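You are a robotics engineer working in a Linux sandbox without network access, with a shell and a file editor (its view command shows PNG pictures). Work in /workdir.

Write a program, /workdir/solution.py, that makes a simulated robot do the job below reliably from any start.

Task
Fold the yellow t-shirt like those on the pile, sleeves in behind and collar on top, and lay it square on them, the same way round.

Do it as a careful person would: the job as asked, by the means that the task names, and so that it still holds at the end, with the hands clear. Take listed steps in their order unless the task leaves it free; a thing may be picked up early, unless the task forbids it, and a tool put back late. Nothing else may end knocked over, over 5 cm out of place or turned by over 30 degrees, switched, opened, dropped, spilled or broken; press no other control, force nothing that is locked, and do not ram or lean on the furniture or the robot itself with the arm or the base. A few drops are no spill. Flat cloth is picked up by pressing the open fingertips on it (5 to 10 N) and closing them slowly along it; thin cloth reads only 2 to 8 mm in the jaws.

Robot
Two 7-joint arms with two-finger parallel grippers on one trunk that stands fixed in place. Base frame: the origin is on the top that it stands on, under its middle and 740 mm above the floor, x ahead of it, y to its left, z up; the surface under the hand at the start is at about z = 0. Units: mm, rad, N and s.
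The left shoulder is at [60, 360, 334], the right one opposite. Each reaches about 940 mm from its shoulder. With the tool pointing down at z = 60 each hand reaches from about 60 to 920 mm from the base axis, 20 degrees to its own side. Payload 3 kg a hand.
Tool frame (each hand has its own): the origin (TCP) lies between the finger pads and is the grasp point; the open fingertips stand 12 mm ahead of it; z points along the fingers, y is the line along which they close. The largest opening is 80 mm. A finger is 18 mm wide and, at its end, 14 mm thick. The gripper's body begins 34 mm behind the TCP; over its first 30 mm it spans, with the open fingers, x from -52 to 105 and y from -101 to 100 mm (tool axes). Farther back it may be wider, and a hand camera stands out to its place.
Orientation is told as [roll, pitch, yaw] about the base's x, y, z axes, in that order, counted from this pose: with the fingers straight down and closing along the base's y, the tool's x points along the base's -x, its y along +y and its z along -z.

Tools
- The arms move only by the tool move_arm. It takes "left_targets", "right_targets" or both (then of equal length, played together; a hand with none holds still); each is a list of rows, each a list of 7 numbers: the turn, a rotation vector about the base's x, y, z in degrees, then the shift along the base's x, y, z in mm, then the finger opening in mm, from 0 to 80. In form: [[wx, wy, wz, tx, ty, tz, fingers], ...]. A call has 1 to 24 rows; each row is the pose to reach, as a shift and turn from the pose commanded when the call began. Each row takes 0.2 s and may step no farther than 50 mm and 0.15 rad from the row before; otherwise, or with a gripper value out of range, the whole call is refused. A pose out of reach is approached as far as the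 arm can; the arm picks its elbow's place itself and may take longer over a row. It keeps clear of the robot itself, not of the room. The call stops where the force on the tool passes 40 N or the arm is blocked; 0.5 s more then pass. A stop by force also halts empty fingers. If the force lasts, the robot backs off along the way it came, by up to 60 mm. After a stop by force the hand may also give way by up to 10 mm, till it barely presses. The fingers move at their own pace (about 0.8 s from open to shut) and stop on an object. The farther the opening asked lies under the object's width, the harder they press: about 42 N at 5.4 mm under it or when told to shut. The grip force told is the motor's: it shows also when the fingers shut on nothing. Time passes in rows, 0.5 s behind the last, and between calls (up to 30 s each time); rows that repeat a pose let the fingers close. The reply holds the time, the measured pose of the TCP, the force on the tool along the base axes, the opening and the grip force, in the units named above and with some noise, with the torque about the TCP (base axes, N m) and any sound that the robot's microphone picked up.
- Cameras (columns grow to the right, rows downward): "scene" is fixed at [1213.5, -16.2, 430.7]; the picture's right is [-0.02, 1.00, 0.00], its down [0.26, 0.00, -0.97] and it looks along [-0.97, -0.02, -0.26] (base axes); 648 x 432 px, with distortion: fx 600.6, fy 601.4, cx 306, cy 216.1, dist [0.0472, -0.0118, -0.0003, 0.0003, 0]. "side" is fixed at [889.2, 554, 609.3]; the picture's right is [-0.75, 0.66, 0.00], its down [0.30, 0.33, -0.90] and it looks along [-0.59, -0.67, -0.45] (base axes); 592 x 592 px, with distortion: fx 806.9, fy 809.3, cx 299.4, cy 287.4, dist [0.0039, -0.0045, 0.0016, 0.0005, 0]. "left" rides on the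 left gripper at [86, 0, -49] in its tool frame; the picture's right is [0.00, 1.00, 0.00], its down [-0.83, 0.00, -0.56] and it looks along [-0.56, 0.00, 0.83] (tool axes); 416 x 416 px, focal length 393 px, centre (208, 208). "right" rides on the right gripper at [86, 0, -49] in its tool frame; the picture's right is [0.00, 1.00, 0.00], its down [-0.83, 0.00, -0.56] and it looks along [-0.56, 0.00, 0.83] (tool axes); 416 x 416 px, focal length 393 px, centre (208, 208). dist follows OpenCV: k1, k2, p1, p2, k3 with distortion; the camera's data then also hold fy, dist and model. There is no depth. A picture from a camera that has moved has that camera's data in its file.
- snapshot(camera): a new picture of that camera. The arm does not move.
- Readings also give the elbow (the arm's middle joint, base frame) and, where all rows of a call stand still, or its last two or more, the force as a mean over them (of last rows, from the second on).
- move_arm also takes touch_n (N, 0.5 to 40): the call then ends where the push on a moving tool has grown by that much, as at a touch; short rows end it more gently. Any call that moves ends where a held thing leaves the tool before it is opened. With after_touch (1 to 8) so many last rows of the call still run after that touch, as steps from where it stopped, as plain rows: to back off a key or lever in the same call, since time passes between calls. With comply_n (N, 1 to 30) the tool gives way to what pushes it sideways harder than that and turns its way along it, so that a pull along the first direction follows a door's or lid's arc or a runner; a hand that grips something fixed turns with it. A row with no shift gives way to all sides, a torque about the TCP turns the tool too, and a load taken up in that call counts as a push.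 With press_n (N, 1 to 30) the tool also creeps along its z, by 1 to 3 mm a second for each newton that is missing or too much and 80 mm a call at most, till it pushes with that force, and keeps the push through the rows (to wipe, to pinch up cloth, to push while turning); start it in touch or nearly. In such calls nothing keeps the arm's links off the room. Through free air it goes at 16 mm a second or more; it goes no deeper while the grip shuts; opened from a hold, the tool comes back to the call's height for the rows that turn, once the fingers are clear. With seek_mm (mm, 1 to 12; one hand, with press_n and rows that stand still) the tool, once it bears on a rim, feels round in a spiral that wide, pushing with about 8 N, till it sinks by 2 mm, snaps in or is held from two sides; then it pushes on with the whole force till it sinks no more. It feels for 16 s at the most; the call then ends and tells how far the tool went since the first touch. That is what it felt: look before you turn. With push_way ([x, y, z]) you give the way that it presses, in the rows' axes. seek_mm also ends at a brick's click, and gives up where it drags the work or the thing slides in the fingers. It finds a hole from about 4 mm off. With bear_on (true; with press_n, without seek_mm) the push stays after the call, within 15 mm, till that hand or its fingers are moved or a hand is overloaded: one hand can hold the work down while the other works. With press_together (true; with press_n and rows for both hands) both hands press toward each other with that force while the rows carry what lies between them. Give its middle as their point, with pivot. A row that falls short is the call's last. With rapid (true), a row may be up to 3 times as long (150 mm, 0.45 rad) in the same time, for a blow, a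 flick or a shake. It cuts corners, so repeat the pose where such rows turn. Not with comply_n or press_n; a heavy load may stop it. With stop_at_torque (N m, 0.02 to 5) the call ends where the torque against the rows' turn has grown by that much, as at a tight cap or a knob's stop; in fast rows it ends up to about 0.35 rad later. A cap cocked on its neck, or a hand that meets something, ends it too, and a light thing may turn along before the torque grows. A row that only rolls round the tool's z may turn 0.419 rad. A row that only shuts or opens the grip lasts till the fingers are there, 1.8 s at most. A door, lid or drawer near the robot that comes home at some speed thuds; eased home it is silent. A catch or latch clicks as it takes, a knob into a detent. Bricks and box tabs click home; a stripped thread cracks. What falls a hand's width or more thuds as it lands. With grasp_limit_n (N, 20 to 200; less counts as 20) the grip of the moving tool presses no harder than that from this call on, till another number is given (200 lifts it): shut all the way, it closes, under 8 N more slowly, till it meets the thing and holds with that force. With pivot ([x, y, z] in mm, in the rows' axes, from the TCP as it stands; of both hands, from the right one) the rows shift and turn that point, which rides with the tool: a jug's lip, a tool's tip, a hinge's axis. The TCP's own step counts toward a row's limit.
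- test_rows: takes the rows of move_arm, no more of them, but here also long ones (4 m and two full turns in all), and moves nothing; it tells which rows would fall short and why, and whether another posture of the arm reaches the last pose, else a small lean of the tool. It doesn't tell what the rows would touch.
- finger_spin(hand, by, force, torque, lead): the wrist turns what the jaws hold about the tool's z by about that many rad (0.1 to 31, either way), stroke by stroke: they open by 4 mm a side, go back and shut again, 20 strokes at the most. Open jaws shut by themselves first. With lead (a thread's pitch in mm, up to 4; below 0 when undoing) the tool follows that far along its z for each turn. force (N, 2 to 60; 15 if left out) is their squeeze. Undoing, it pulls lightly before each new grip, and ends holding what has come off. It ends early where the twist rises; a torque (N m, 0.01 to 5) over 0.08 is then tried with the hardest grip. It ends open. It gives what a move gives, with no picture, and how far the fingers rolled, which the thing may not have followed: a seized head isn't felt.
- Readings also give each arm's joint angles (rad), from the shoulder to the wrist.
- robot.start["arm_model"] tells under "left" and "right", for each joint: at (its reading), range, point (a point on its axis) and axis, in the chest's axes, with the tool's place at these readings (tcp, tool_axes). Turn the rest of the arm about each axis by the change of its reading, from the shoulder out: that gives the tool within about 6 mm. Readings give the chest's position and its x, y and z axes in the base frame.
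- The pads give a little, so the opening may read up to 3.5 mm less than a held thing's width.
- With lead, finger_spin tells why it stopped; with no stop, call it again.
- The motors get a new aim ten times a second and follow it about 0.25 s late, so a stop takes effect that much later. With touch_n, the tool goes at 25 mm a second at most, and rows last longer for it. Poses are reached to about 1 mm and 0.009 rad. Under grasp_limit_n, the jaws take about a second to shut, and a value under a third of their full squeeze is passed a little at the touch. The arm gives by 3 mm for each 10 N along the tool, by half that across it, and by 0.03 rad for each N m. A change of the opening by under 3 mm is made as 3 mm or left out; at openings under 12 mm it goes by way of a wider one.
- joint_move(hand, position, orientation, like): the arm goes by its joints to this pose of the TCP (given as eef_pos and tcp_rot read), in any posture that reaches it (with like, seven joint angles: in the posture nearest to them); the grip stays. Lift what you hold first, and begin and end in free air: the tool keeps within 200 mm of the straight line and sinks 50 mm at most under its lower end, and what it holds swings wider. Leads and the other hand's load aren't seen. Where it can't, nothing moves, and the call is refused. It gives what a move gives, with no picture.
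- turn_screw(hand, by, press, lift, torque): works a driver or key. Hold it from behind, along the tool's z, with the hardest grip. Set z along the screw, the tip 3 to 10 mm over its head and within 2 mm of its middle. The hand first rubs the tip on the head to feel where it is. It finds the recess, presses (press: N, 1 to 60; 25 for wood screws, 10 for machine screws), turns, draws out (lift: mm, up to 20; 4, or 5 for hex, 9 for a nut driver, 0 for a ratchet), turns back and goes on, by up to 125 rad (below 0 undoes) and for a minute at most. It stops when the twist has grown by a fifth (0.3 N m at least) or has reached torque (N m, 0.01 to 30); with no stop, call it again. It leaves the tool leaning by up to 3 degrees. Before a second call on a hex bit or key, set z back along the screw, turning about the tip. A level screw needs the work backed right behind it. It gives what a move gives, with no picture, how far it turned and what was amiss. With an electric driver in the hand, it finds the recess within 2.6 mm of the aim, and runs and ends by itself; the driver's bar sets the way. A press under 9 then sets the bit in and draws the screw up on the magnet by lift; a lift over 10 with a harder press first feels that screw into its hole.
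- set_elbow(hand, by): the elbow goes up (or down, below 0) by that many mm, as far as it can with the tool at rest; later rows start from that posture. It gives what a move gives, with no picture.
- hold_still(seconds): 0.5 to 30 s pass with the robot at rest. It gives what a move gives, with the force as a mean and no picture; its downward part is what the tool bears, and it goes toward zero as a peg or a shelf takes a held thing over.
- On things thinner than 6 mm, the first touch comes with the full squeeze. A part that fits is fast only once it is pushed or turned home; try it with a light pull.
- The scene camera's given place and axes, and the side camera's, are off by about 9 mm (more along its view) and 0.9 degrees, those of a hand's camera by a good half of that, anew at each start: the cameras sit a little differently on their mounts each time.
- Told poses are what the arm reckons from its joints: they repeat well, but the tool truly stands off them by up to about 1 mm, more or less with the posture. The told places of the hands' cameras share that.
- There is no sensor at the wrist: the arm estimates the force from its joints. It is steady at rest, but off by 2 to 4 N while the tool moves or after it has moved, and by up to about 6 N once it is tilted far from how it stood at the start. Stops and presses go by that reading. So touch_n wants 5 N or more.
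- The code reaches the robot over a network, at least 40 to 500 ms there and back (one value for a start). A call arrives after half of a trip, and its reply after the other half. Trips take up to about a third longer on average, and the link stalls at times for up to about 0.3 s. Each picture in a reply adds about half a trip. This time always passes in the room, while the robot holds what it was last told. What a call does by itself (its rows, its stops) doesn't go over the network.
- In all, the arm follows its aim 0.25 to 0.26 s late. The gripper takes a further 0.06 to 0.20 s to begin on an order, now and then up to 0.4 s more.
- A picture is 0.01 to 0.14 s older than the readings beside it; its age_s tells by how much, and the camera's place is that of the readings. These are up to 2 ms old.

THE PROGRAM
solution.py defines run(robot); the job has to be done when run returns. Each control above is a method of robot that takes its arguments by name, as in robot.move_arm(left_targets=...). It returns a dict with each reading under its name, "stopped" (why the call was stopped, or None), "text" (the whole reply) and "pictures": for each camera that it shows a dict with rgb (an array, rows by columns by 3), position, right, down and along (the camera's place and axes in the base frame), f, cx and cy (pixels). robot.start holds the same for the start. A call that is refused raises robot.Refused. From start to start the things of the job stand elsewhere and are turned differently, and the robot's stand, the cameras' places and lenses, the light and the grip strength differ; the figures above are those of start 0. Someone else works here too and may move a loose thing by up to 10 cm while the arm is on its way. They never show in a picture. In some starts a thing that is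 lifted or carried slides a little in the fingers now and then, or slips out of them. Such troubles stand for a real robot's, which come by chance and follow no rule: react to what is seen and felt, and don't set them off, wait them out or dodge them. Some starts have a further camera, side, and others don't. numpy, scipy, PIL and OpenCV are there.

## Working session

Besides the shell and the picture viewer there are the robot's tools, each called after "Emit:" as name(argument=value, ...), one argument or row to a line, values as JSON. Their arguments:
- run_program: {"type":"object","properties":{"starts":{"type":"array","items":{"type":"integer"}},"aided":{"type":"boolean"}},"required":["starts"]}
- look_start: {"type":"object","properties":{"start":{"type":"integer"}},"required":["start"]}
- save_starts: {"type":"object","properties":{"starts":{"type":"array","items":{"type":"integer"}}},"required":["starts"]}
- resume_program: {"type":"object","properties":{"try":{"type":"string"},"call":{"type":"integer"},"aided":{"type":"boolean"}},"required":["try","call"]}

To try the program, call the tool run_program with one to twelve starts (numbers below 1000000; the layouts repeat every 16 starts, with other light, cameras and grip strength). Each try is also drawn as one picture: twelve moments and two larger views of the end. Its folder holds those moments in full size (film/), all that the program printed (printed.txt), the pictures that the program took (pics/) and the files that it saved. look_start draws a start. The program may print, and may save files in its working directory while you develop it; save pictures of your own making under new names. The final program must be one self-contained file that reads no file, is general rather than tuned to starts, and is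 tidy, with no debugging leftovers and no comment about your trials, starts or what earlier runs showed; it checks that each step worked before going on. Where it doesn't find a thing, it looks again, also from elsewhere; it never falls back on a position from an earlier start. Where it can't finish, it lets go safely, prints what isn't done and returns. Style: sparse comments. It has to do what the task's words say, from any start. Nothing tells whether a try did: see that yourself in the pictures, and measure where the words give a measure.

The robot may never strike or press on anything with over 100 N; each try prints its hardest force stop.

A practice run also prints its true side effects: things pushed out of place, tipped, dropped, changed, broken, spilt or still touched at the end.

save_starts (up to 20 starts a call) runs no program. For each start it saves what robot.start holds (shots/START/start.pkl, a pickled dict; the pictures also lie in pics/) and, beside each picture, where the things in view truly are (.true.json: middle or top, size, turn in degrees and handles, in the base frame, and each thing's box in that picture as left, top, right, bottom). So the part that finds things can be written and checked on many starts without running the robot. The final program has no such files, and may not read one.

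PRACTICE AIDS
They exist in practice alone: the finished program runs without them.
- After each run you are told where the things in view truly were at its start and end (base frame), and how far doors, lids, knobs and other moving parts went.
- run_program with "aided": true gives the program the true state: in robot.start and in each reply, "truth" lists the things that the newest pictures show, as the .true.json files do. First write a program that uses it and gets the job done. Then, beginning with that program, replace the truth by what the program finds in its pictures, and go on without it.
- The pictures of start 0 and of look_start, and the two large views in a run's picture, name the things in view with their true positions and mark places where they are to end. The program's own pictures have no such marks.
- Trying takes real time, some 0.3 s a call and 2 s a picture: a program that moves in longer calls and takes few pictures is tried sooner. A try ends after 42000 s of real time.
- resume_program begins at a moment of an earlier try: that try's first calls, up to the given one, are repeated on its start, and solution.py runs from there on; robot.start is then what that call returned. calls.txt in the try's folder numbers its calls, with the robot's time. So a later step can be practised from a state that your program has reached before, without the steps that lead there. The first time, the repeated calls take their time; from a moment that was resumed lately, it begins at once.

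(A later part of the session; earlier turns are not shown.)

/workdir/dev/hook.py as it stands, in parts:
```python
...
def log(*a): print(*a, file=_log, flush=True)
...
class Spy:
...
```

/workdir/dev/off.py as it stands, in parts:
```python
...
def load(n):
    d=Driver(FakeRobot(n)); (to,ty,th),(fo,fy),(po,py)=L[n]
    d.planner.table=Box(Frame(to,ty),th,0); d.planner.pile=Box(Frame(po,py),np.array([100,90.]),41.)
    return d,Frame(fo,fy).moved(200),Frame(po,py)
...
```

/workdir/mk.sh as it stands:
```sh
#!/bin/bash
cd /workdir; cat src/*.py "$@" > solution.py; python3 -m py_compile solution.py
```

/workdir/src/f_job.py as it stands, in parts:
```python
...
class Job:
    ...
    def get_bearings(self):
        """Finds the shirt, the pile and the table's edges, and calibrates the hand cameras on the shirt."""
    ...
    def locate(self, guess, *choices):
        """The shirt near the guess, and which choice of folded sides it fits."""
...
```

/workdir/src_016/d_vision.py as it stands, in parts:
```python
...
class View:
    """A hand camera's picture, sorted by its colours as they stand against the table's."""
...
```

View /workdir/view/a.png

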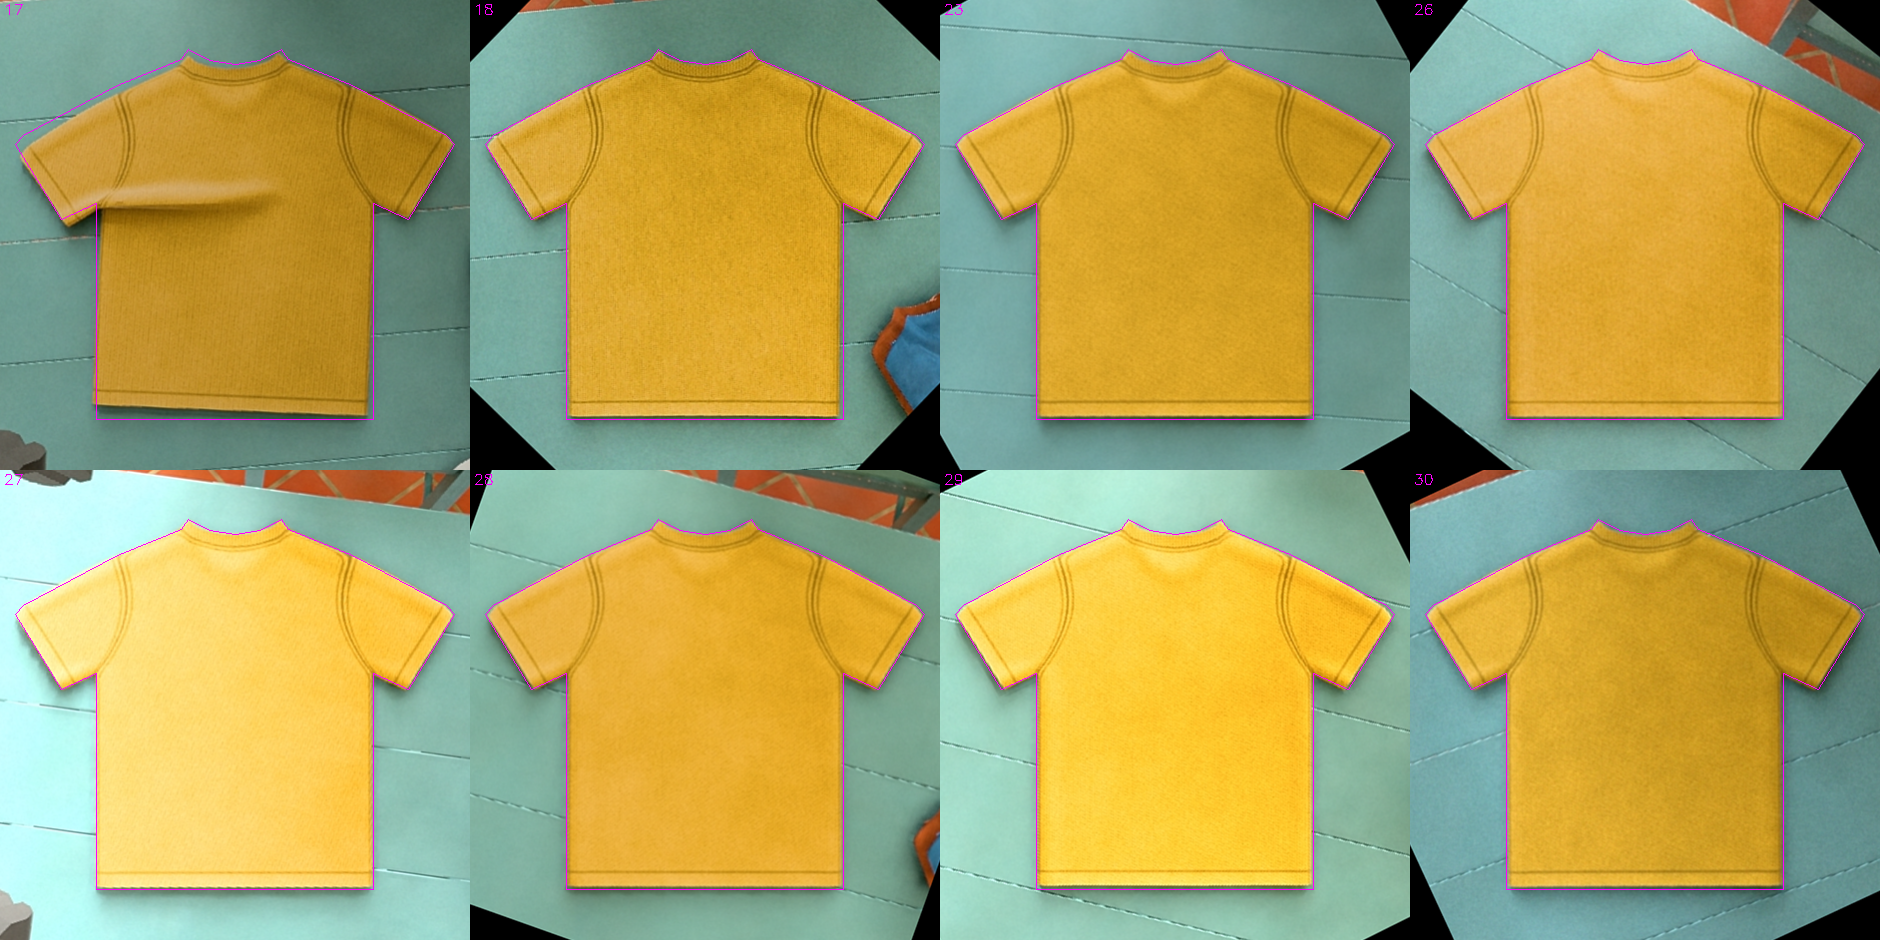

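```bash
cd /workdir && grep -v "^FOUND" runs/018_start25/log.txt | cut -c1-170 | sed -n '1,80p' | grep -A2 -E "perform|COST|MATCH|STATION" | grep -v "^--"; python3 dev/sv.py 018 25,19 fold_sides 380; cp view/a.png view/b.png; cat > dev/seg.py <<'EOF'
import sys; A=sys.argv; sys.argv=['x']; __name__='x'
exec(open('/workdir/dev/sv.py').read())
ims=[]
for a in A[2:]:
    st,i=a.split(':'); e=pickle.load(open(f'/workdir/runs/{A[1]}_start{st}/seen.pkl','rb'))[int(i)]
    v=View(e['picture'],80,e['error']); im=e['picture']['rgb'][...,::-1].copy(); m=np.zeros_like(im)
    for k,c in dict(table=(90,90,90),floor=(0,0,200),yellow=(0,220,255),green=(0,200,0),blue=(255,80,0)).items(): m[getattr(v,k)>0]=c
    ims.append(np.vstack([im,m]))
cv2.imwrite('/workdir/view/a.png',np.hstack(ims))
EOF
python3 dev/seg.py 018 27:0 27:1 27:2 27:4
```

```text
MATCH () [326. -48.] 162.6 stray 5.9
MATCH () [326. -53.] 162.5 stray 3.3
STATION [326. -53.] 163 -> [326. -53.] 163 4s
COST 6.8
#39 move_arm 14  fold_sides/perform/approach/go_to t=76.9 (2s) 
       l [181.5, -239.0, 252.3] [   1.    2. -166.] F [0.7, 0.2, -0.7] op 80.0 q [ 1.51  0.26 -0.13  1.94 -0.01  0.93 -1.52]
       r [447.3, -242.5, 252.3] [ -4.  -5. 163.] F [-0.5, 0.0, 0.7] op 80.0 q [ 0.58 -0.32 -0.32  2.61  0.02  0.86 -2.57]
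#40 move_arm 1  fold_sides/perform/approach t=79.2 (1s) 
       l [181.4, -238.0, 251.9] [   1.    2. -166.] F [0.43, 0.5, 0.0] op 32.4 q [ 1.51  0.26 -0.13  1.94 -0.01  0.93 -1.52]
       r [447.4, -242.4, 252.2] [ -4.  -5. 163.] F [-0.49, 0.41, 0.82] op 32.0 q [ 0.58 -0.31 -0.32  2.61  0.01  0.87 -2.57]
#41 move_arm 4  fold_sides/perform/approach t=80.8 (1s) 
       l [184.0, -238.1, 88.3] [   0.   -7. -164.] F [0.4, -0.4, -0.9] op 32.4 q [ 1.37  0.54 -0.02  1.99  0.23  0.61 -1.69]
       r [446.7, -241.7, 88.9] [ -1.   1. 163.] F [-0.1, 1.0, 1.0] op 32.0 q [ 0.61  0.13 -0.28  2.72  0.17  0.27 -2.67]
#44 move_arm 2  fold_sides/perform t=82.1 (2s) 
       l [183.3, -239.2, 19.2] [  -3.   -9. -162.] F [0.5, 0.6, -0.1] op 32.4 q [ 1.32  0.71  0.03  1.91  0.26  0.57 -1.7 ]
       r [446.3, -241.2, 17.8] [ -3.   0. 162.] F [1.1, 0.8, 0.6] op 32.0 q [ 0.38  0.38  0.    2.65  0.51  0.09 -2.95]
#45 move_arm 3 7 fold_sides/perform/settle t=83.3 (7s) 
       l [184.2, -238.4, 15.4] [  -3.   -9. -161.] F [0.3, 5.2, 10.2] op 32.0 q [ 1.32  0.72  0.03  1.91  0.25  0.56 -1.7 ]
       r [446.5, -241.6, 13.8] [ -3.   0. 163.] F [-0.7, 1.3, 7.2] op 32.0 q [ 0.37  0.4   0.01  2.64  0.5   0.08 -2.96]
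#46 move_arm 3 7 fold_sides/perform/settle t=84.5 (9s) 
       l [184.4, -238.4, 15.6] [  -3.   -9. -161.] F [-0.89, 4.12, 7.83] op 32.0 q [ 1.31  0.72  0.04  1.91  0.26  0.57 -1.7 ]
       r [446.5, -241.6, 13.8] [ -3.   0. 163.] F [-0.71, 1.03, 7.47] op 32.0 q [ 0.37  0.4   0.01  2.64  0.5   0.08 -2.96]
#47 move_arm 7 7 fold_sides/perform t=86.5 (20s) 
       l [181.7, -226.8, 15.7] [  -3.   -9. -162.] F [1.6, -2.2, 5.9] op 3.5 q [ 1.31  0.69  0.04  1.95  0.26  0.54 -1.71]
       r [451.3, -229.7, 14.2] [ -3.   0. 162.] F [-3.6, -0.9, 12.3] op 2.3 q [ 0.41  0.41 -0.    2.62  0.49  0.09 -2.92]
#48 move_arm 14  fold_sides/perform t=90.1 (51s) 
       l [235.8, -19.5, 26.0] [ 17.  -1. 135.] F [1.2, -0.4, -0.1] op 3.1 q [ 0.48  0.44  0.6   2.62  0.54  0.1  -3.43]
       r [469.5, -156.2, 27.1] [ 10.  -0. 167.] F [-0.4, 0.3, 1.3] op 2.3 q [ 0.9   0.46 -0.36  2.42  0.11  0.41 -2.45]
#49 move_arm 7  fold_sides/perform t=92.1 (30s) 
       l [279.7, 24.5, 39.8] [  0.   1. 135.] F [0.2, 0.3, -1.0] op 30.0 q [ 1.12  0.3  -0.09  2.7   0.18  0.13 -3.06]
       r [485.5, -95.1, 40.2] [ -0.  -1. 167.] F [0.2, 1.0, -0.2] op 30.0 q [ 0.76  0.45 -0.17  2.36  0.24  0.35 -2.54]
#50 move_arm 6  fold_sides/perform/lift t=93.9 (1s) 
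       l [279.4, 24.9, 252.4] [  1.   1. 135.] F [0.6, 0.3, -0.4] op 30.0 q [ 1.11 -0.35 -0.12  2.67 -0.05  0.79 -2.89]
       r [484.5, -95.8, 252.3] [ -1.  -0. 167.] F [-0.9, 0.6, 0.0] op 30.0 q [ 0.82 -0.04 -0.26  2.34  0.    0.83 -2.37]
#51 move_arm 7  fold_sides/perform/lift t=96.0 (1s) 
       l [340.0, 229.9, 311.6] [  1.   1. 158.] F [0.5, -0.8, 0.1] op 30.0 q [ 0.77 -0.82 -0.33  2.82 -0.25  1.11 -2.88]
       r [485.4, -229.7, 311.9] [ -1.  -0. 158.] F [-0.2, -0.3, 1.2] op 30.0 q [ 0.71 -0.31 -0.4   2.44 -0.13  0.99 -2.36]
MATCH (1,) [325. -60.] 162.7 stray 4.5 [88, 86, 83, 85, 84]
COST 1.3
#58 move_arm 12  fold_sides/perform/approach/go_to t=113.3 (2s) 
       l [533.5, 25.4, 252.1] [  1.   6. -18.] F [0.3, -0.2, -0.2] op 30.0 q [0.58 0.24 0.03 1.95 0.02 1.06 0.29]
       r [312.3, 177.3, 252.3] [  3.  12. 132.] F [-0.7, 0.7, 1.0] op 80.0 q [ 1.22  0.29 -0.04  1.87 -0.16  1.13 -1.04]
#59 move_arm 1  fold_sides/perform/approach t=114.7 (1s) 
       l [533.3, 25.2, 252.0] [  1.   6. -18.] F [0.35, -0.08, -0.18] op 33.1 q [0.58 0.24 0.03 1.95 0.02 1.06 0.29]
       r [312.5, 176.7, 251.5] [  3.  12. 132.] F [-0.77, 0.7, 0.64] op 32.0 q [ 1.22  0.29 -0.04  1.87 -0.16  1.13 -1.04]
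#60 move_arm 4  fold_sides/perform/approach t=116.2 (1s) 
       l [533.0, 26.6, 88.1] [ -3.   0. -17.] F [0.9, 0.4, -0.2] op 33.1 q [0.61 0.47 0.   2.12 0.1  0.54 0.23]
       r [314.2, 174.6, 89.1] [  3.  -0. 131.] F [-0.5, 0.2, 0.6] op 32.0 q [ 1.13  0.52 -0.    2.02  0.04  0.66 -1.2 ]
#63 move_arm 2  fold_sides/perform t=117.5 (3s) 
       l [533.1, 26.0, 18.8] [ -3.   0. -18.] F [0.5, 0.1, -0.6] op 33.1 q [0.6  0.64 0.01 2.08 0.1  0.42 0.21]
       r [313.8, 174.7, 18.4] [  1.  -2. 131.] F [1.6, 1.2, 0.5] op 32.0 q [ 1.1   0.66  0.02  2.01  0.05  0.48 -1.21]
#64 move_arm 3 7 fold_sides/perform/settle t=118.7 (16s) 
       l [532.2, 25.5, 14.4] [ -3.   0. -17.] F [-2.97, 2.25, 7.58] op 33.1 q [0.61 0.64 0.01 2.08 0.1  0.41 0.22]
       r [314.9, 174.6, 13.7] [  2.  -1. 131.] F [0.72, 0.2, 5.41] op 32.4 q [ 1.1   0.68  0.02  2.    0.04  0.49 -1.21]
#65 move_arm 3 7 fold_sides/perform/settle t=119.8 (17s) 
       l [532.1, 25.6, 14.6] [ -3.  -0. -17.] F [-2.5, 0.2, 7.0] op 32.8 q [0.6  0.64 0.01 2.08 0.1  0.4  0.21]
       r [314.4, 173.6, 14.6] [ -0.  -3. 131.] F [0.3, 1.5, 7.8] op 32.0 q [ 1.08  0.67  0.04  2.03  0.06  0.42 -1.23]
#66 move_arm 7 7 fold_sides/perform t=121.9 (26s) 
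       l [529.5, 14.6, 14.6] [ -3.  -0. -18.] F [1.3, 2.9, 6.4] op 2.3 q [0.61 0.65 0.02 2.06 0.1  0.41 0.22]
       r [305.5, 165.9, 14.7] [ -0.  -3. 131.] F [0.8, 0.6, 8.1] op 2.0 q [ 1.09  0.65  0.04  2.08  0.05  0.4  -1.22]
#67 move_arm 12  fold_sides/perform t=125.0 (43s) 
       l [500.0, -66.3, 26.6] [ 10.   0. -22.] F [1.2, 0.3, 0.5] op 2.3 q [ 0.92  0.71 -0.13  1.88 -0.12  0.63  0.53]
       r [228.5, -46.2, 25.8] [ -19.    1. -170.] F [1.7, 0.5, 1.1] op 2.0 q [ 0.61  0.43  0.2   2.88 -0.47 -0.41 -2.08]
#68 move_arm 7  fold_sides/perform t=127.0 (30s) 
       l [477.1, -124.8, 40.0] [ -1.   3. -22.] F [0.2, 0.6, -1.1] op 30.0 q [0.83 0.72 0.02 1.8  0.02 0.66 0.46]
       r [241.5, -105.8, 39.7] [  -0.    2. -170.] F [0.0, 1.1, 0.2] op 30.0 q [ 0.94  0.19 -0.11  2.94 -0.51 -0.02 -1.98]
#69 move_arm 6  fold_sides/perform/lift t=128.8 (13s) 
       l [476.9, -124.1, 252.6] [ -1.   3. -22.] F [0.5, -0.4, -0.8] op 30.0 q [0.8  0.37 0.05 1.77 0.04 1.05 0.46]
       r [241.2, -105.6, 252.1] [  -1.    3. -169.] F [-0.9, 1.0, 0.5] op 30.0 q [ 1.08 -0.69 -0.14  2.93 -0.15  0.86 -2.25]
#70 move_arm 10  fold_sides/perform/lift t=132.2 (2s) 
       l [477.5, 229.8, 311.8] [0. 4. 6.] F [0.9, -1.0, -0.9] op 30.0 q [ 0.52 -0.28 -0.22  2.41 -0.04  1.07  0.44]
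       r [339.9, -230.6, 312.1] [ -2.   3. 167.] F [0.2, -0.8, 0.6] op 30.0 q [ 0.75 -0.84 -0.31  2.83 -0.27  1.09 -2.26]
MATCH (1, -1) [331. -74.] 170.3 stray 9.9 [91, 84, 81, 84, 84] [82, 87, 87, 82, 78]
#77 move_arm 1  fold_in_half/bring/find_pile t=145.4 (1s) 
```

View /workdir/view/b.png

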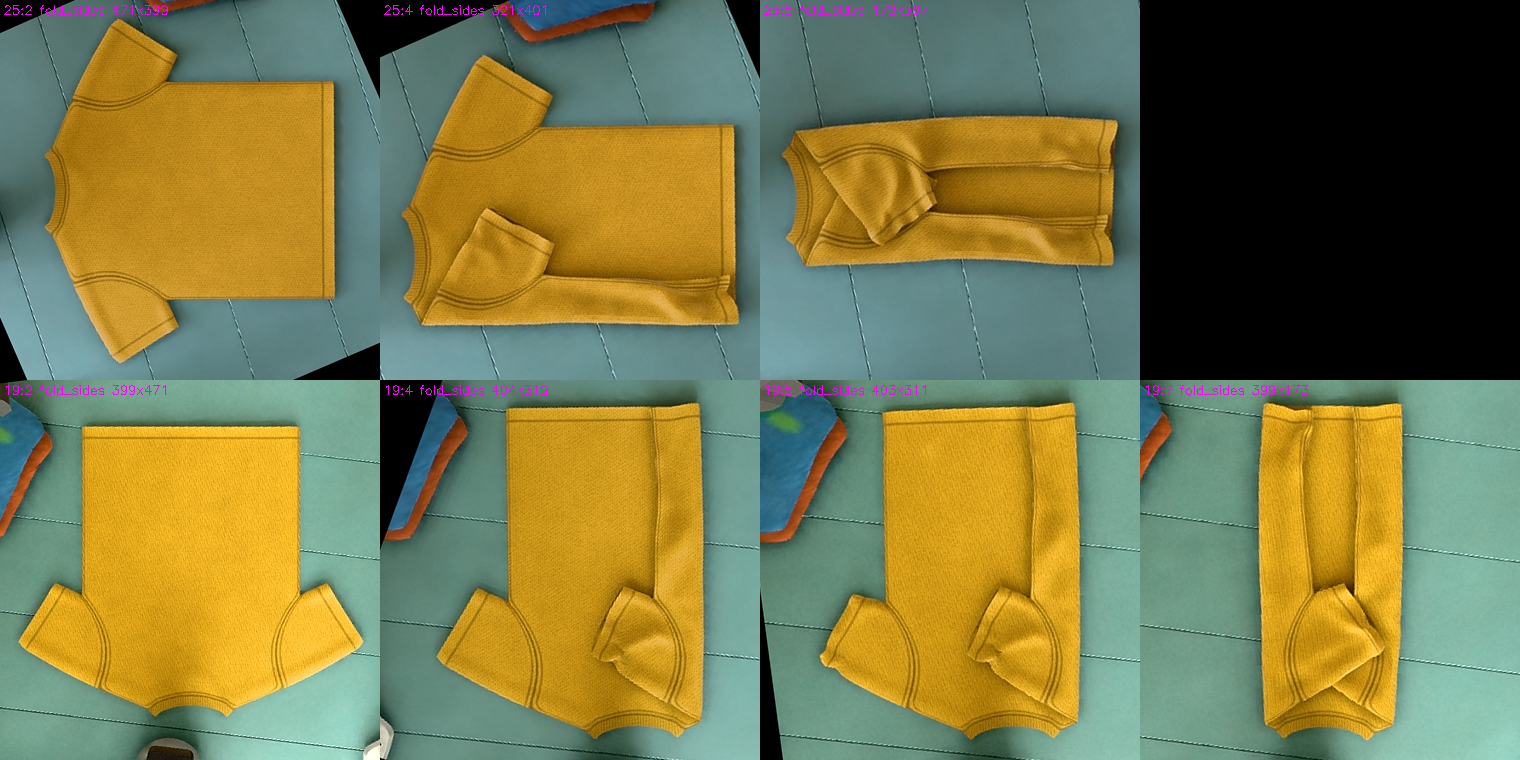

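View /workdir/view/a.png

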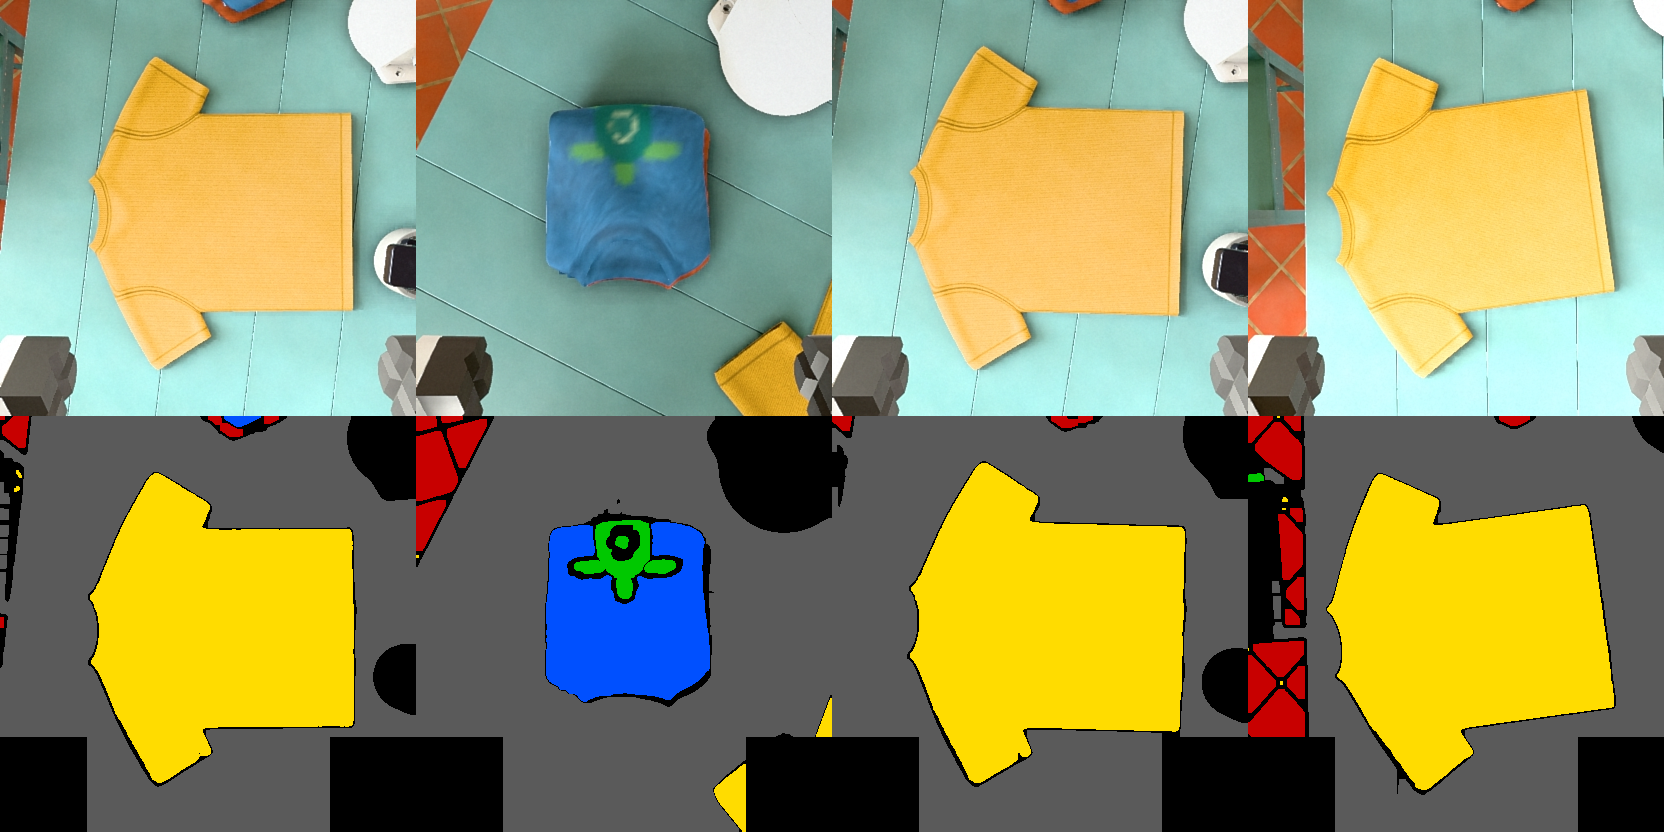

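```bash
cd /workdir && cp -r src src_018 && cat > dev/e_survey.py <<'EOF'


def run(robot):
    spy = Spy(robot); job = Job(spy); pics = []
    old = job.picture
    def picture(hand):
        v = old(hand); pics.append(dict(hand=hand, picture=dict(v.picture), truth=spy.truth)); return v
    job.picture = picture
    try:
        shirt = job.get_bearings(); shirt = job.locate(shirt, ())[0].frame
        p, t = job.planner.pile.frame, job.planner.table
        pickle.dump(dict(pics=pics, errors=job.errors, shirt=(shirt.origin, shirt.yaw), pile=(p.origin, p.yaw), table=(t.frame.origin, t.frame.yaw, t.half)), open("survey.pkl", "wb"))
    except Exception as e:
        pickle.dump(dict(pics=pics, errors=job.errors), open("survey.pkl", "wb"))
        log(traceback.format_exc()); print("EXC", repr(e)[:200])
EOF
./mk.sh dev/hook.py dev/e_survey.py
```

```text
(no output)
```

Emit:
run_program(
  starts=[32,33,34,35,36,37,39,40,41,42,43,44],
  aided=true,
)

```text
start 32: the program ran to its end; ended at 53 s after 31 calls; force stops 0; side effects: none; picture: runs/019_start32/film.png
truly, at the start (base frame, mm): yellow t-shirt middle [302.0, -37.0, 2.0], its own corners (two of the hem, then the upper outer ends) [[298.0, -291.0, 2.0], [58.0, -109.0, 2.0], [180.0, 183.0, 3.0], [546.0, -95.0, 3.0]], the middle of its top edge [411.0, 107.0, 2.0], 100% lying open; folded t-shirt middle [476.0, -429.0, 30.0], turned -80.0 degrees; folded t-shirt middle [474.0, -425.0, 10.0], turned -82.0 degrees
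truly, at the end (base frame, mm): yellow t-shirt middle [302.0, -37.0, 2.0], its own corners (two of the hem, then the upper outer ends) [[298.0, -291.0, 2.0], [58.0, -109.0, 2.0], [180.0, 183.0, 3.0], [546.0, -95.0, 3.0]], the middle of its top edge [411.0, 107.0, 2.0], 100% lying open

start 33: the program ran to its end; ended at 55 s after 33 calls; force stops 0; side effects: none; picture: runs/019_start33/film.png
truly, at the start (base frame, mm): yellow t-shirt middle [396.0, -105.0, 2.0], its own corners (two of the hem, then the upper outer ends) [[161.0, -202.0, 2.0], [233.0, 90.0, 2.0], [549.0, 94.0, 3.0], [439.0, -353.0, 3.0]], the middle of its top edge [571.0, -148.0, 2.0], 100% lying open; folded t-shirt middle [279.0, -448.0, 30.0], turned -90.0 degrees; folded t-shirt middle [284.0, -443.0, 10.0], turned -93.0 degrees
truly, at the end (base frame, mm): yellow t-shirt middle [396.0, -105.0, 2.0], its own corners (two of the hem, then the upper outer ends) [[161.0, -202.0, 2.0], [233.0, 90.0, 2.0], [549.0, 94.0, 3.0], [439.0, -353.0, 3.0]], the middle of its top edge [571.0, -148.0, 2.0], 100% lying open

start 34: the program ran to its end; ended at 56 s after 31 calls; force stops 0; side effects: none; picture: runs/019_start34/film.png
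truly, at the start (base frame, mm): yellow t-shirt middle [273.0, -49.0, 2.0], its own corners (two of the hem, then the upper outer ends) [[317.0, -299.0, 2.0], [47.0, -166.0, 3.0], [111.0, 144.0, 3.0], [524.0, -60.0, 3.0]], the middle of its top edge [353.0, 113.0, 2.0], 100% lying open; folded t-shirt middle [491.0, -379.0, 30.0], turned -22.0 degrees; folded t-shirt middle [485.0, -370.0, 10.0], turned -24.0 degrees
truly, at the end (base frame, mm): yellow t-shirt middle [273.0, -49.0, 2.0], its own corners (two of the hem, then the upper outer ends) [[317.0, -299.0, 2.0], [47.0, -166.0, 3.0], [111.0, 144.0, 3.0], [524.0, -60.0, 3.0]], the middle of its top edge [353.0, 113.0, 2.0], 100% lying open

start 35: the program ran to its end; ended at 53 s after 32 calls; force stops 0; side effects: none; picture: runs/019_start35/film.png
truly, at the start (base frame, mm): yellow t-shirt middle [277.0, 1.0, 2.0], its own corners (two of the hem, then the upper outer ends) [[463.0, 175.0, 2.0], [498.0, -124.0, 3.0], [204.0, -239.0, 3.0], [150.0, 218.0, 3.0]], the middle of its top edge [98.0, -20.0, 2.0], 100% lying open; folded t-shirt middle [402.0, 322.0, 30.0], turned 67.0 degrees; folded t-shirt middle [399.0, 320.0, 10.0], turned 64.0 degrees
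truly, at the end (base frame, mm): yellow t-shirt middle [277.0, 1.0, 2.0], its own corners (two of the hem, then the upper outer ends) [[463.0, 175.0, 2.0], [498.0, -124.0, 3.0], [204.0, -239.0, 3.0], [150.0, 218.0, 3.0]], the middle of its top edge [98.0, -20.0, 2.0], 100% lying open

start 36: the program ran to its end; ended at 54 s after 31 calls; force stops 0; side effects: none; picture: runs/019_start36/film.png
truly, at the start (base frame, mm): yellow t-shirt middle [411.0, -51.0, 2.0], its own corners (two of the hem, then the upper outer ends) [[253.0, -250.0, 2.0], [173.0, 40.0, 3.0], [447.0, 198.0, 3.0], [569.0, -246.0, 3.0]], the middle of its top edge [584.0, -3.0, 2.0], 100% lying open; folded t-shirt middle [279.0, -441.0, 30.0], turned -58.0 degrees; folded t-shirt middle [279.0, -436.0, 10.0], turned -61.0 degrees
truly, at the end (base frame, mm): yellow t-shirt middle [411.0, -51.0, 2.0], its own corners (two of the hem, then the upper outer ends) [[253.0, -250.0, 2.0], [173.0, 40.0, 3.0], [447.0, 198.0, 3.0], [569.0, -246.0, 3.0]], the middle of its top edge [584.0, -3.0, 2.0], 100% lying open

start 37: the program ran to its end; ended at 52 s after 31 calls; force stops 0; side effects: none; picture: runs/019_start37/film.png
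truly, at the start (base frame, mm): yellow t-shirt middle [424.0, -41.0, 2.0], its own corners (two of the hem, then the upper outer ends) [[243.0, -220.0, 2.0], [199.0, 78.0, 3.0], [490.0, 201.0, 3.0], [557.0, -254.0, 3.0]], the middle of its top edge [602.0, -15.0, 2.0], 100% lying open; folded t-shirt middle [316.0, -510.0, 30.0], turned -112.0 degrees; folded t-shirt middle [319.0, -508.0, 10.0], turned -114.0 degrees
truly, at the end (base frame, mm): yellow t-shirt middle [424.0, -41.0, 2.0], its own corners (two of the hem, then the upper outer ends) [[243.0, -220.0, 2.0], [199.0, 78.0, 3.0], [490.0, 201.0, 3.0], [557.0, -254.0, 3.0]], the middle of its top edge [602.0, -15.0, 2.0], 100% lying open

start 39: the program ran to its end; ended at 57 s after 36 calls; force stops 0; side effects: none; picture: runs/019_start39/film.png
truly, at the start (base frame, mm): yellow t-shirt middle [353.0, 19.0, 2.0], its own corners (two of the hem, then the upper outer ends) [[159.0, -145.0, 2.0], [138.0, 155.0, 3.0], [437.0, 256.0, 3.0], [470.0, -203.0, 3.0]], the middle of its top edge [532.0, 32.0, 2.0], 100% lying open; folded t-shirt middle [340.0, -435.0, 30.0], turned -68.0 degrees; folded t-shirt middle [342.0, -424.0, 10.0], turned -71.0 degrees
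truly, at the end (base frame, mm): yellow t-shirt middle [353.0, 19.0, 2.0], its own corners (two of the hem, then the upper outer ends) [[159.0, -145.0, 2.0], [138.0, 155.0, 3.0], [437.0, 256.0, 3.0], [470.0, -203.0, 3.0]], the middle of its top edge [532.0, 32.0, 2.0], 100% lying open; folded t-shirt middle [340.0, -435.0, 30.0], turned -68.0 degrees; folded t-shirt middle [342.0, -424.0, 10.0], turned -71.0 degrees

start 40: the program ran to its end; ended at 56 s after 33 calls; force stops 0; side effects: none; picture: runs/019_start40/film.png
truly, at the start (base frame, mm): yellow t-shirt middle [263.0, -52.0, 2.0], its own corners (two of the hem, then the upper outer ends) [[501.0, 38.0, 2.0], [420.0, -252.0, 3.0], [104.0, -246.0, 3.0], [228.0, 197.0, 3.0]], the middle of its top edge [90.0, -3.0, 2.0], 100% lying open; folded t-shirt middle [430.0, 268.0, 30.0], turned 84.0 degrees; folded t-shirt middle [425.0, 264.0, 10.0], turned 81.0 degrees
truly, at the end (base frame, mm): yellow t-shirt middle [263.0, -52.0, 2.0], its own corners (two of the hem, then the upper outer ends) [[501.0, 38.0, 2.0], [420.0, -252.0, 3.0], [104.0, -246.0, 3.0], [228.0, 197.0, 3.0]], the middle of its top edge [90.0, -3.0, 2.0], 100% lying open; folded t-shirt middle [430.0, 268.0, 30.0], turned 84.0 degrees; folded t-shirt middle [425.0, 264.0, 10.0], turned 81.0 degrees

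start 41: the program ran to its end; ended at 62 s after 33 calls; force stops 0; side effects: none; picture: runs/019_start41/film.png
truly, at the start (base frame, mm): yellow t-shirt middle [319.0, -53.0, 2.0], its own corners (two of the hem, then the upper outer ends) [[559.0, 30.0, 2.0], [469.0, -258.0, 3.0], [153.0, -242.0, 3.0], [291.0, 197.0, 3.0]], the middle of its top edge [147.0, 1.0, 2.0], 100% lying open; folded t-shirt middle [440.0, 273.0, 30.0], turned 83.0 degrees; folded t-shirt middle [436.0, 269.0, 10.0], turned 80.0 degrees
truly, at the end (base frame, mm): yellow t-shirt middle [319.0, -53.0, 2.0], its own corners (two of the hem, then the upper outer ends) [[559.0, 30.0, 2.0], [469.0, -258.0, 3.0], [153.0, -242.0, 3.0], [291.0, 197.0, 3.0]], the middle of its top edge [147.0, 1.0, 2.0], 100% lying open; folded t-shirt middle [440.0, 273.0, 30.0], turned 83.0 degrees; folded t-shirt middle [436.0, 269.0, 10.0], turned 80.0 degrees

start 42: the program ran to its end; ended at 55 s after 31 calls; force stops 0; side effects: none; picture: runs/019_start42/film.png
truly, at the start (base frame, mm): yellow t-shirt middle [370.0, -83.0, 2.0], its own corners (two of the hem, then the upper outer ends) [[268.0, -316.0, 2.0], [117.0, -55.0, 3.0], [343.0, 167.0, 3.0], [573.0, -231.0, 3.0]], the middle of its top edge [526.0, 7.0, 2.0], 100% lying open; folded t-shirt middle [253.0, -545.0, 30.0], turned -115.0 degrees; folded t-shirt middle [255.0, -543.0, 10.0], turned -118.0 degrees
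truly, at the end (base frame, mm): yellow t-shirt middle [370.0, -83.0, 2.0], its own corners (two of the hem, then the upper outer ends) [[268.0, -316.0, 2.0], [117.0, -55.0, 3.0], [343.0, 167.0, 3.0], [573.0, -231.0, 3.0]], the middle of its top edge [526.0, 7.0, 2.0], 100% lying open

start 43: the program ran to its end; ended at 61 s after 31 calls; force stops 0; side effects: none; picture: runs/019_start43/film.png
truly, at the start (base frame, mm): yellow t-shirt middle [297.0, -39.0, 2.0], its own corners (two of the hem, then the upper outer ends) [[112.0, -214.0, 2.0], [75.0, 85.0, 3.0], [369.0, 202.0, 3.0], [425.0, -255.0, 3.0]], the middle of its top edge [475.0, -17.0, 2.0], 100% lying open; folded t-shirt middle [285.0, -442.0, 30.0], turned -62.0 degrees; folded t-shirt middle [286.0, -434.0, 10.0], turned -65.0 degrees
truly, at the end (base frame, mm): yellow t-shirt middle [297.0, -39.0, 2.0], its own corners (two of the hem, then the upper outer ends) [[112.0, -214.0, 2.0], [75.0, 85.0, 3.0], [369.0, 202.0, 3.0], [425.0, -255.0, 3.0]], the middle of its top edge [475.0, -17.0, 2.0], 100% lying open

start 44: the program ran to its end; ended at 63 s after 31 calls; force stops 0; side effects: none; picture: runs/019_start44/film.png
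truly, at the start (base frame, mm): yellow t-shirt middle [296.0, -41.0, 2.0], its own corners (two of the hem, then the upper outer ends) [[135.0, -238.0, 2.0], [60.0, 54.0, 3.0], [336.0, 207.0, 3.0], [451.0, -239.0, 3.0]], the middle of its top edge [470.0, 4.0, 2.0], 100% lying open; folded t-shirt middle [281.0, -464.0, 30.0], turned -57.0 degrees; folded t-shirt middle [281.0, -459.0, 10.0], turned -60.0 degrees
truly, at the end (base frame, mm): yellow t-shirt middle [296.0, -41.0, 2.0], its own corners (two of the hem, then the upper outer ends) [[135.0, -238.0, 2.0], [60.0, 54.0, 3.0], [336.0, 207.0, 3.0], [451.0, -239.0, 3.0]], the middle of its top edge [470.0, 4.0, 2.0], 100% lying open
```

Emit:
run_program(
  starts=[45,46,47,48,49,50,51,52,53,55,56,57],
  aided=true,
)

```text
start 45: the program ran to its end; ended at 64 s after 32 calls; force stops 0; side effects: none; picture: runs/020_start45/film.png
truly, at the start (base frame, mm): yellow t-shirt middle [369.0, 47.0, 2.0], its own corners (two of the hem, then the upper outer ends) [[206.0, -149.0, 2.0], [133.0, 144.0, 3.0], [411.0, 295.0, 3.0], [522.0, -152.0, 3.0]], the middle of its top edge [543.0, 91.0, 2.0], 100% lying open; folded t-shirt middle [466.0, -354.0, 30.0], turned -125.0 degrees; folded t-shirt middle [467.0, -350.0, 10.0], turned -128.0 degrees
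truly, at the end (base frame, mm): yellow t-shirt middle [369.0, 47.0, 2.0], its own corners (two of the hem, then the upper outer ends) [[206.0, -149.0, 2.0], [133.0, 144.0, 3.0], [411.0, 295.0, 3.0], [522.0, -152.0, 3.0]], the middle of its top edge [543.0, 91.0, 2.0], 100% lying open; folded t-shirt middle [466.0, -354.0, 30.0], turned -125.0 degrees; folded t-shirt middle [467.0, -350.0, 10.0], turned -128.0 degrees

start 46: the program ran to its end; ended at 52 s after 31 calls; force stops 0; side effects: none; picture: runs/020_start46/film.png
truly, at the start (base frame, mm): yellow t-shirt middle [380.0, -3.0, 2.0], its own corners (two of the hem, then the upper outer ends) [[139.0, -82.0, 2.0], [234.0, 204.0, 3.0], [549.0, 183.0, 3.0], [404.0, -254.0, 3.0]], the middle of its top edge [551.0, -60.0, 2.0], 100% lying open; folded t-shirt middle [324.0, -410.0, 30.0], turned -66.0 degrees; folded t-shirt middle [326.0, -400.0, 10.0], turned -69.0 degrees
truly, at the end (base frame, mm): yellow t-shirt middle [380.0, -3.0, 2.0], its own corners (two of the hem, then the upper outer ends) [[139.0, -82.0, 2.0], [234.0, 204.0, 3.0], [549.0, 183.0, 3.0], [404.0, -254.0, 3.0]], the middle of its top edge [551.0, -60.0, 2.0], 100% lying open

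start 47: the program ran to its end; ended at 55 s after 31 calls; force stops 0; side effects: none; picture: runs/020_start47/film.png
truly, at the start (base frame, mm): yellow t-shirt middle [326.0, -101.0, 2.0], its own corners (two of the hem, then the upper outer ends) [[213.0, -328.0, 2.0], [75.0, -60.0, 3.0], [311.0, 150.0, 3.0], [521.0, -260.0, 3.0]], the middle of its top edge [487.0, -19.0, 2.0], 100% lying open; folded t-shirt middle [344.0, -564.0, 30.0], turned -50.0 degrees; folded t-shirt middle [343.0, -563.0, 10.0], turned -53.0 degrees
truly, at the end (base frame, mm): yellow t-shirt middle [326.0, -101.0, 2.0], its own corners (two of the hem, then the upper outer ends) [[213.0, -328.0, 2.0], [75.0, -60.0, 3.0], [311.0, 150.0, 3.0], [521.0, -260.0, 3.0]], the middle of its top edge [487.0, -19.0, 2.0], 100% lying open

start 48: the program ran to its end; ended at 52 s after 31 calls; force stops 0; side effects: none; picture: runs/020_start48/film.png
truly, at the start (base frame, mm): yellow t-shirt middle [302.0, -37.0, 2.0], its own corners (two of the hem, then the upper outer ends) [[298.0, -291.0, 2.0], [58.0, -109.0, 2.0], [180.0, 183.0, 3.0], [546.0, -95.0, 3.0]], the middle of its top edge [411.0, 107.0, 2.0], 100% lying open; folded t-shirt middle [476.0, -429.0, 30.0], turned -80.0 degrees; folded t-shirt middle [474.0, -425.0, 10.0], turned -82.0 degrees
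truly, at the end (base frame, mm): yellow t-shirt middle [302.0, -37.0, 2.0], its own corners (two of the hem, then the upper outer ends) [[298.0, -291.0, 2.0], [58.0, -109.0, 2.0], [180.0, 183.0, 3.0], [546.0, -95.0, 3.0]], the middle of its top edge [411.0, 107.0, 2.0], 100% lying open

start 49: the program ran to its end; ended at 60 s after 33 calls; force stops 0; side effects: none; picture: runs/020_start49/film.png
truly, at the start (base frame, mm): yellow t-shirt middle [396.0, -105.0, 2.0], its own corners (two of the hem, then the upper outer ends) [[161.0, -202.0, 2.0], [233.0, 90.0, 2.0], [549.0, 94.0, 3.0], [439.0, -353.0, 3.0]], the middle of its top edge [571.0, -148.0, 2.0], 100% lying open; folded t-shirt middle [279.0, -448.0, 30.0], turned -90.0 degrees; folded t-shirt middle [284.0, -443.0, 10.0], turned -93.0 degrees
truly, at the end (base frame, mm): yellow t-shirt middle [396.0, -105.0, 2.0], its own corners (two of the hem, then the upper outer ends) [[161.0, -202.0, 2.0], [233.0, 90.0, 2.0], [549.0, 94.0, 3.0], [439.0, -353.0, 3.0]], the middle of its top edge [571.0, -148.0, 2.0], 100% lying open

start 50: the program ran to its end; ended at 56 s after 31 calls; force stops 0; side effects: none; picture: runs/020_start50/film.png
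truly, at the start (base frame, mm): yellow t-shirt middle [273.0, -49.0, 2.0], its own corners (two of the hem, then the upper outer ends) [[317.0, -299.0, 2.0], [47.0, -166.0, 3.0], [111.0, 144.0, 3.0], [524.0, -60.0, 3.0]], the middle of its top edge [353.0, 113.0, 2.0], 100% lying open; folded t-shirt middle [491.0, -379.0, 30.0], turned -22.0 degrees; folded t-shirt middle [485.0, -370.0, 10.0], turned -24.0 degrees
truly, at the end (base frame, mm): yellow t-shirt middle [273.0, -49.0, 2.0], its own corners (two of the hem, then the upper outer ends) [[317.0, -299.0, 2.0], [47.0, -166.0, 3.0], [111.0, 144.0, 3.0], [524.0, -60.0, 3.0]], the middle of its top edge [353.0, 113.0, 2.0], 100% lying open

start 51: the program ran to its end; ended at 52 s after 33 calls; force stops 0; side effects: none; picture: runs/020_start51/film.png
truly, at the start (base frame, mm): yellow t-shirt middle [277.0, 1.0, 2.0], its own corners (two of the hem, then the upper outer ends) [[463.0, 175.0, 2.0], [498.0, -124.0, 3.0], [204.0, -239.0, 3.0], [150.0, 218.0, 3.0]], the middle of its top edge [98.0, -20.0, 2.0], 100% lying open; folded t-shirt middle [402.0, 322.0, 30.0], turned 67.0 degrees; folded t-shirt middle [399.0, 320.0, 10.0], turned 64.0 degrees
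truly, at the end (base frame, mm): yellow t-shirt middle [277.0, 1.0, 2.0], its own corners (two of the hem, then the upper outer ends) [[463.0, 175.0, 2.0], [498.0, -124.0, 3.0], [204.0, -239.0, 3.0], [150.0, 218.0, 3.0]], the middle of its top edge [98.0, -20.0, 2.0], 100% lying open; folded t-shirt middle [402.0, 322.0, 30.0], turned 67.0 degrees; folded t-shirt middle [399.0, 320.0, 10.0], turned 64.0 degrees

start 52: the program ran to its end; ended at 60 s after 31 calls; force stops 0; side effects: none; picture: runs/020_start52/film.png
truly, at the start (base frame, mm): yellow t-shirt middle [411.0, -51.0, 2.0], its own corners (two of the hem, then the upper outer ends) [[253.0, -250.0, 2.0], [173.0, 40.0, 3.0], [447.0, 198.0, 3.0], [569.0, -246.0, 3.0]], the middle of its top edge [584.0, -3.0, 2.0], 100% lying open; folded t-shirt middle [279.0, -441.0, 30.0], turned -58.0 degrees; folded t-shirt middle [279.0, -436.0, 10.0], turned -61.0 degrees
truly, at the end (base frame, mm): yellow t-shirt middle [411.0, -51.0, 2.0], its own corners (two of the hem, then the upper outer ends) [[253.0, -250.0, 2.0], [173.0, 40.0, 3.0], [447.0, 198.0, 3.0], [569.0, -246.0, 3.0]], the middle of its top edge [584.0, -3.0, 2.0], 100% lying open

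start 53: the program ran to its end; ended at 58 s after 31 calls; force stops 0; side effects: none; picture: runs/020_start53/film.png
truly, at the start (base frame, mm): yellow t-shirt middle [424.0, -41.0, 2.0], its own corners (two of the hem, then the upper outer ends) [[243.0, -220.0, 2.0], [199.0, 78.0, 3.0], [490.0, 201.0, 3.0], [557.0, -254.0, 3.0]], the middle of its top edge [602.0, -15.0, 2.0], 100% lying open; folded t-shirt middle [316.0, -510.0, 30.0], turned -112.0 degrees; folded t-shirt middle [319.0, -507.0, 10.0], turned -114.0 degrees
truly, at the end (base frame, mm): yellow t-shirt middle [424.0, -41.0, 2.0], its own corners (two of the hem, then the upper outer ends) [[243.0, -220.0, 2.0], [199.0, 78.0, 3.0], [490.0, 201.0, 3.0], [557.0, -254.0, 3.0]], the middle of its top edge [602.0, -15.0, 2.0], 100% lying open

start 55: the program ran to its end; ended at 68 s after 36 calls; force stops 0; side effects: none; picture: runs/020_start55/film.png
truly, at the start (base frame, mm): yellow t-shirt middle [353.0, 19.0, 2.0], its own corners (two of the hem, then the upper outer ends) [[159.0, -145.0, 2.0], [138.0, 155.0, 3.0], [437.0, 256.0, 3.0], [470.0, -203.0, 3.0]], the middle of its top edge [532.0, 32.0, 2.0], 100% lying open; folded t-shirt middle [340.0, -435.0, 30.0], turned -68.0 degrees; folded t-shirt middle [342.0, -424.0, 10.0], turned -71.0 degrees
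truly, at the end (base frame, mm): yellow t-shirt middle [353.0, 19.0, 2.0], its own corners (two of the hem, then the upper outer ends) [[159.0, -145.0, 2.0], [138.0, 155.0, 3.0], [437.0, 256.0, 3.0], [470.0, -203.0, 3.0]], the middle of its top edge [532.0, 32.0, 2.0], 100% lying open; folded t-shirt middle [340.0, -435.0, 30.0], turned -68.0 degrees; folded t-shirt middle [342.0, -424.0, 10.0], turned -71.0 degrees

start 56: the program ran to its end; ended at 67 s after 33 calls; force stops 0; side effects: none; picture: runs/020_start56/film.png
truly, at the start (base frame, mm): yellow t-shirt middle [263.0, -52.0, 2.0], its own corners (two of the hem, then the upper outer ends) [[501.0, 38.0, 2.0], [420.0, -252.0, 3.0], [104.0, -246.0, 3.0], [228.0, 197.0, 3.0]], the middle of its top edge [90.0, -3.0, 2.0], 100% lying open; folded t-shirt middle [430.0, 268.0, 30.0], turned 84.0 degrees; folded t-shirt middle [425.0, 264.0, 10.0], turned 81.0 degrees
truly, at the end (base frame, mm): yellow t-shirt middle [263.0, -52.0, 2.0], its own corners (two of the hem, then the upper outer ends) [[501.0, 38.0, 2.0], [420.0, -252.0, 3.0], [104.0, -246.0, 3.0], [228.0, 197.0, 3.0]], the middle of its top edge [90.0, -3.0, 2.0], 100% lying open; folded t-shirt middle [430.0, 268.0, 30.0], turned 84.0 degrees; folded t-shirt middle [425.0, 264.0, 10.0], turned 81.0 degrees

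start 57: the program ran to its end; ended at 56 s after 33 calls; force stops 0; side effects: none; picture: runs/020_start57/film.png
truly, at the start (base frame, mm): yellow t-shirt middle [319.0, -53.0, 2.0], its own corners (two of the hem, then the upper outer ends) [[559.0, 30.0, 2.0], [469.0, -258.0, 3.0], [153.0, -242.0, 3.0], [291.0, 197.0, 3.0]], the middle of its top edge [147.0, 1.0, 2.0], 100% lying open; folded t-shirt middle [440.0, 273.0, 30.0], turned 83.0 degrees; folded t-shirt middle [436.0, 269.0, 10.0], turned 80.0 degrees
truly, at the end (base frame, mm): yellow t-shirt middle [319.0, -53.0, 2.0], its own corners (two of the hem, then the upper outer ends) [[559.0, 30.0, 2.0], [469.0, -258.0, 3.0], [153.0, -242.0, 3.0], [291.0, 197.0, 3.0]], the middle of its top edge [147.0, 1.0, 2.0], 100% lying open; folded t-shirt middle [440.0, 273.0, 30.0], turned 83.0 degrees; folded t-shirt middle [436.0, 269.0, 10.0], turned 80.0 degrees
```

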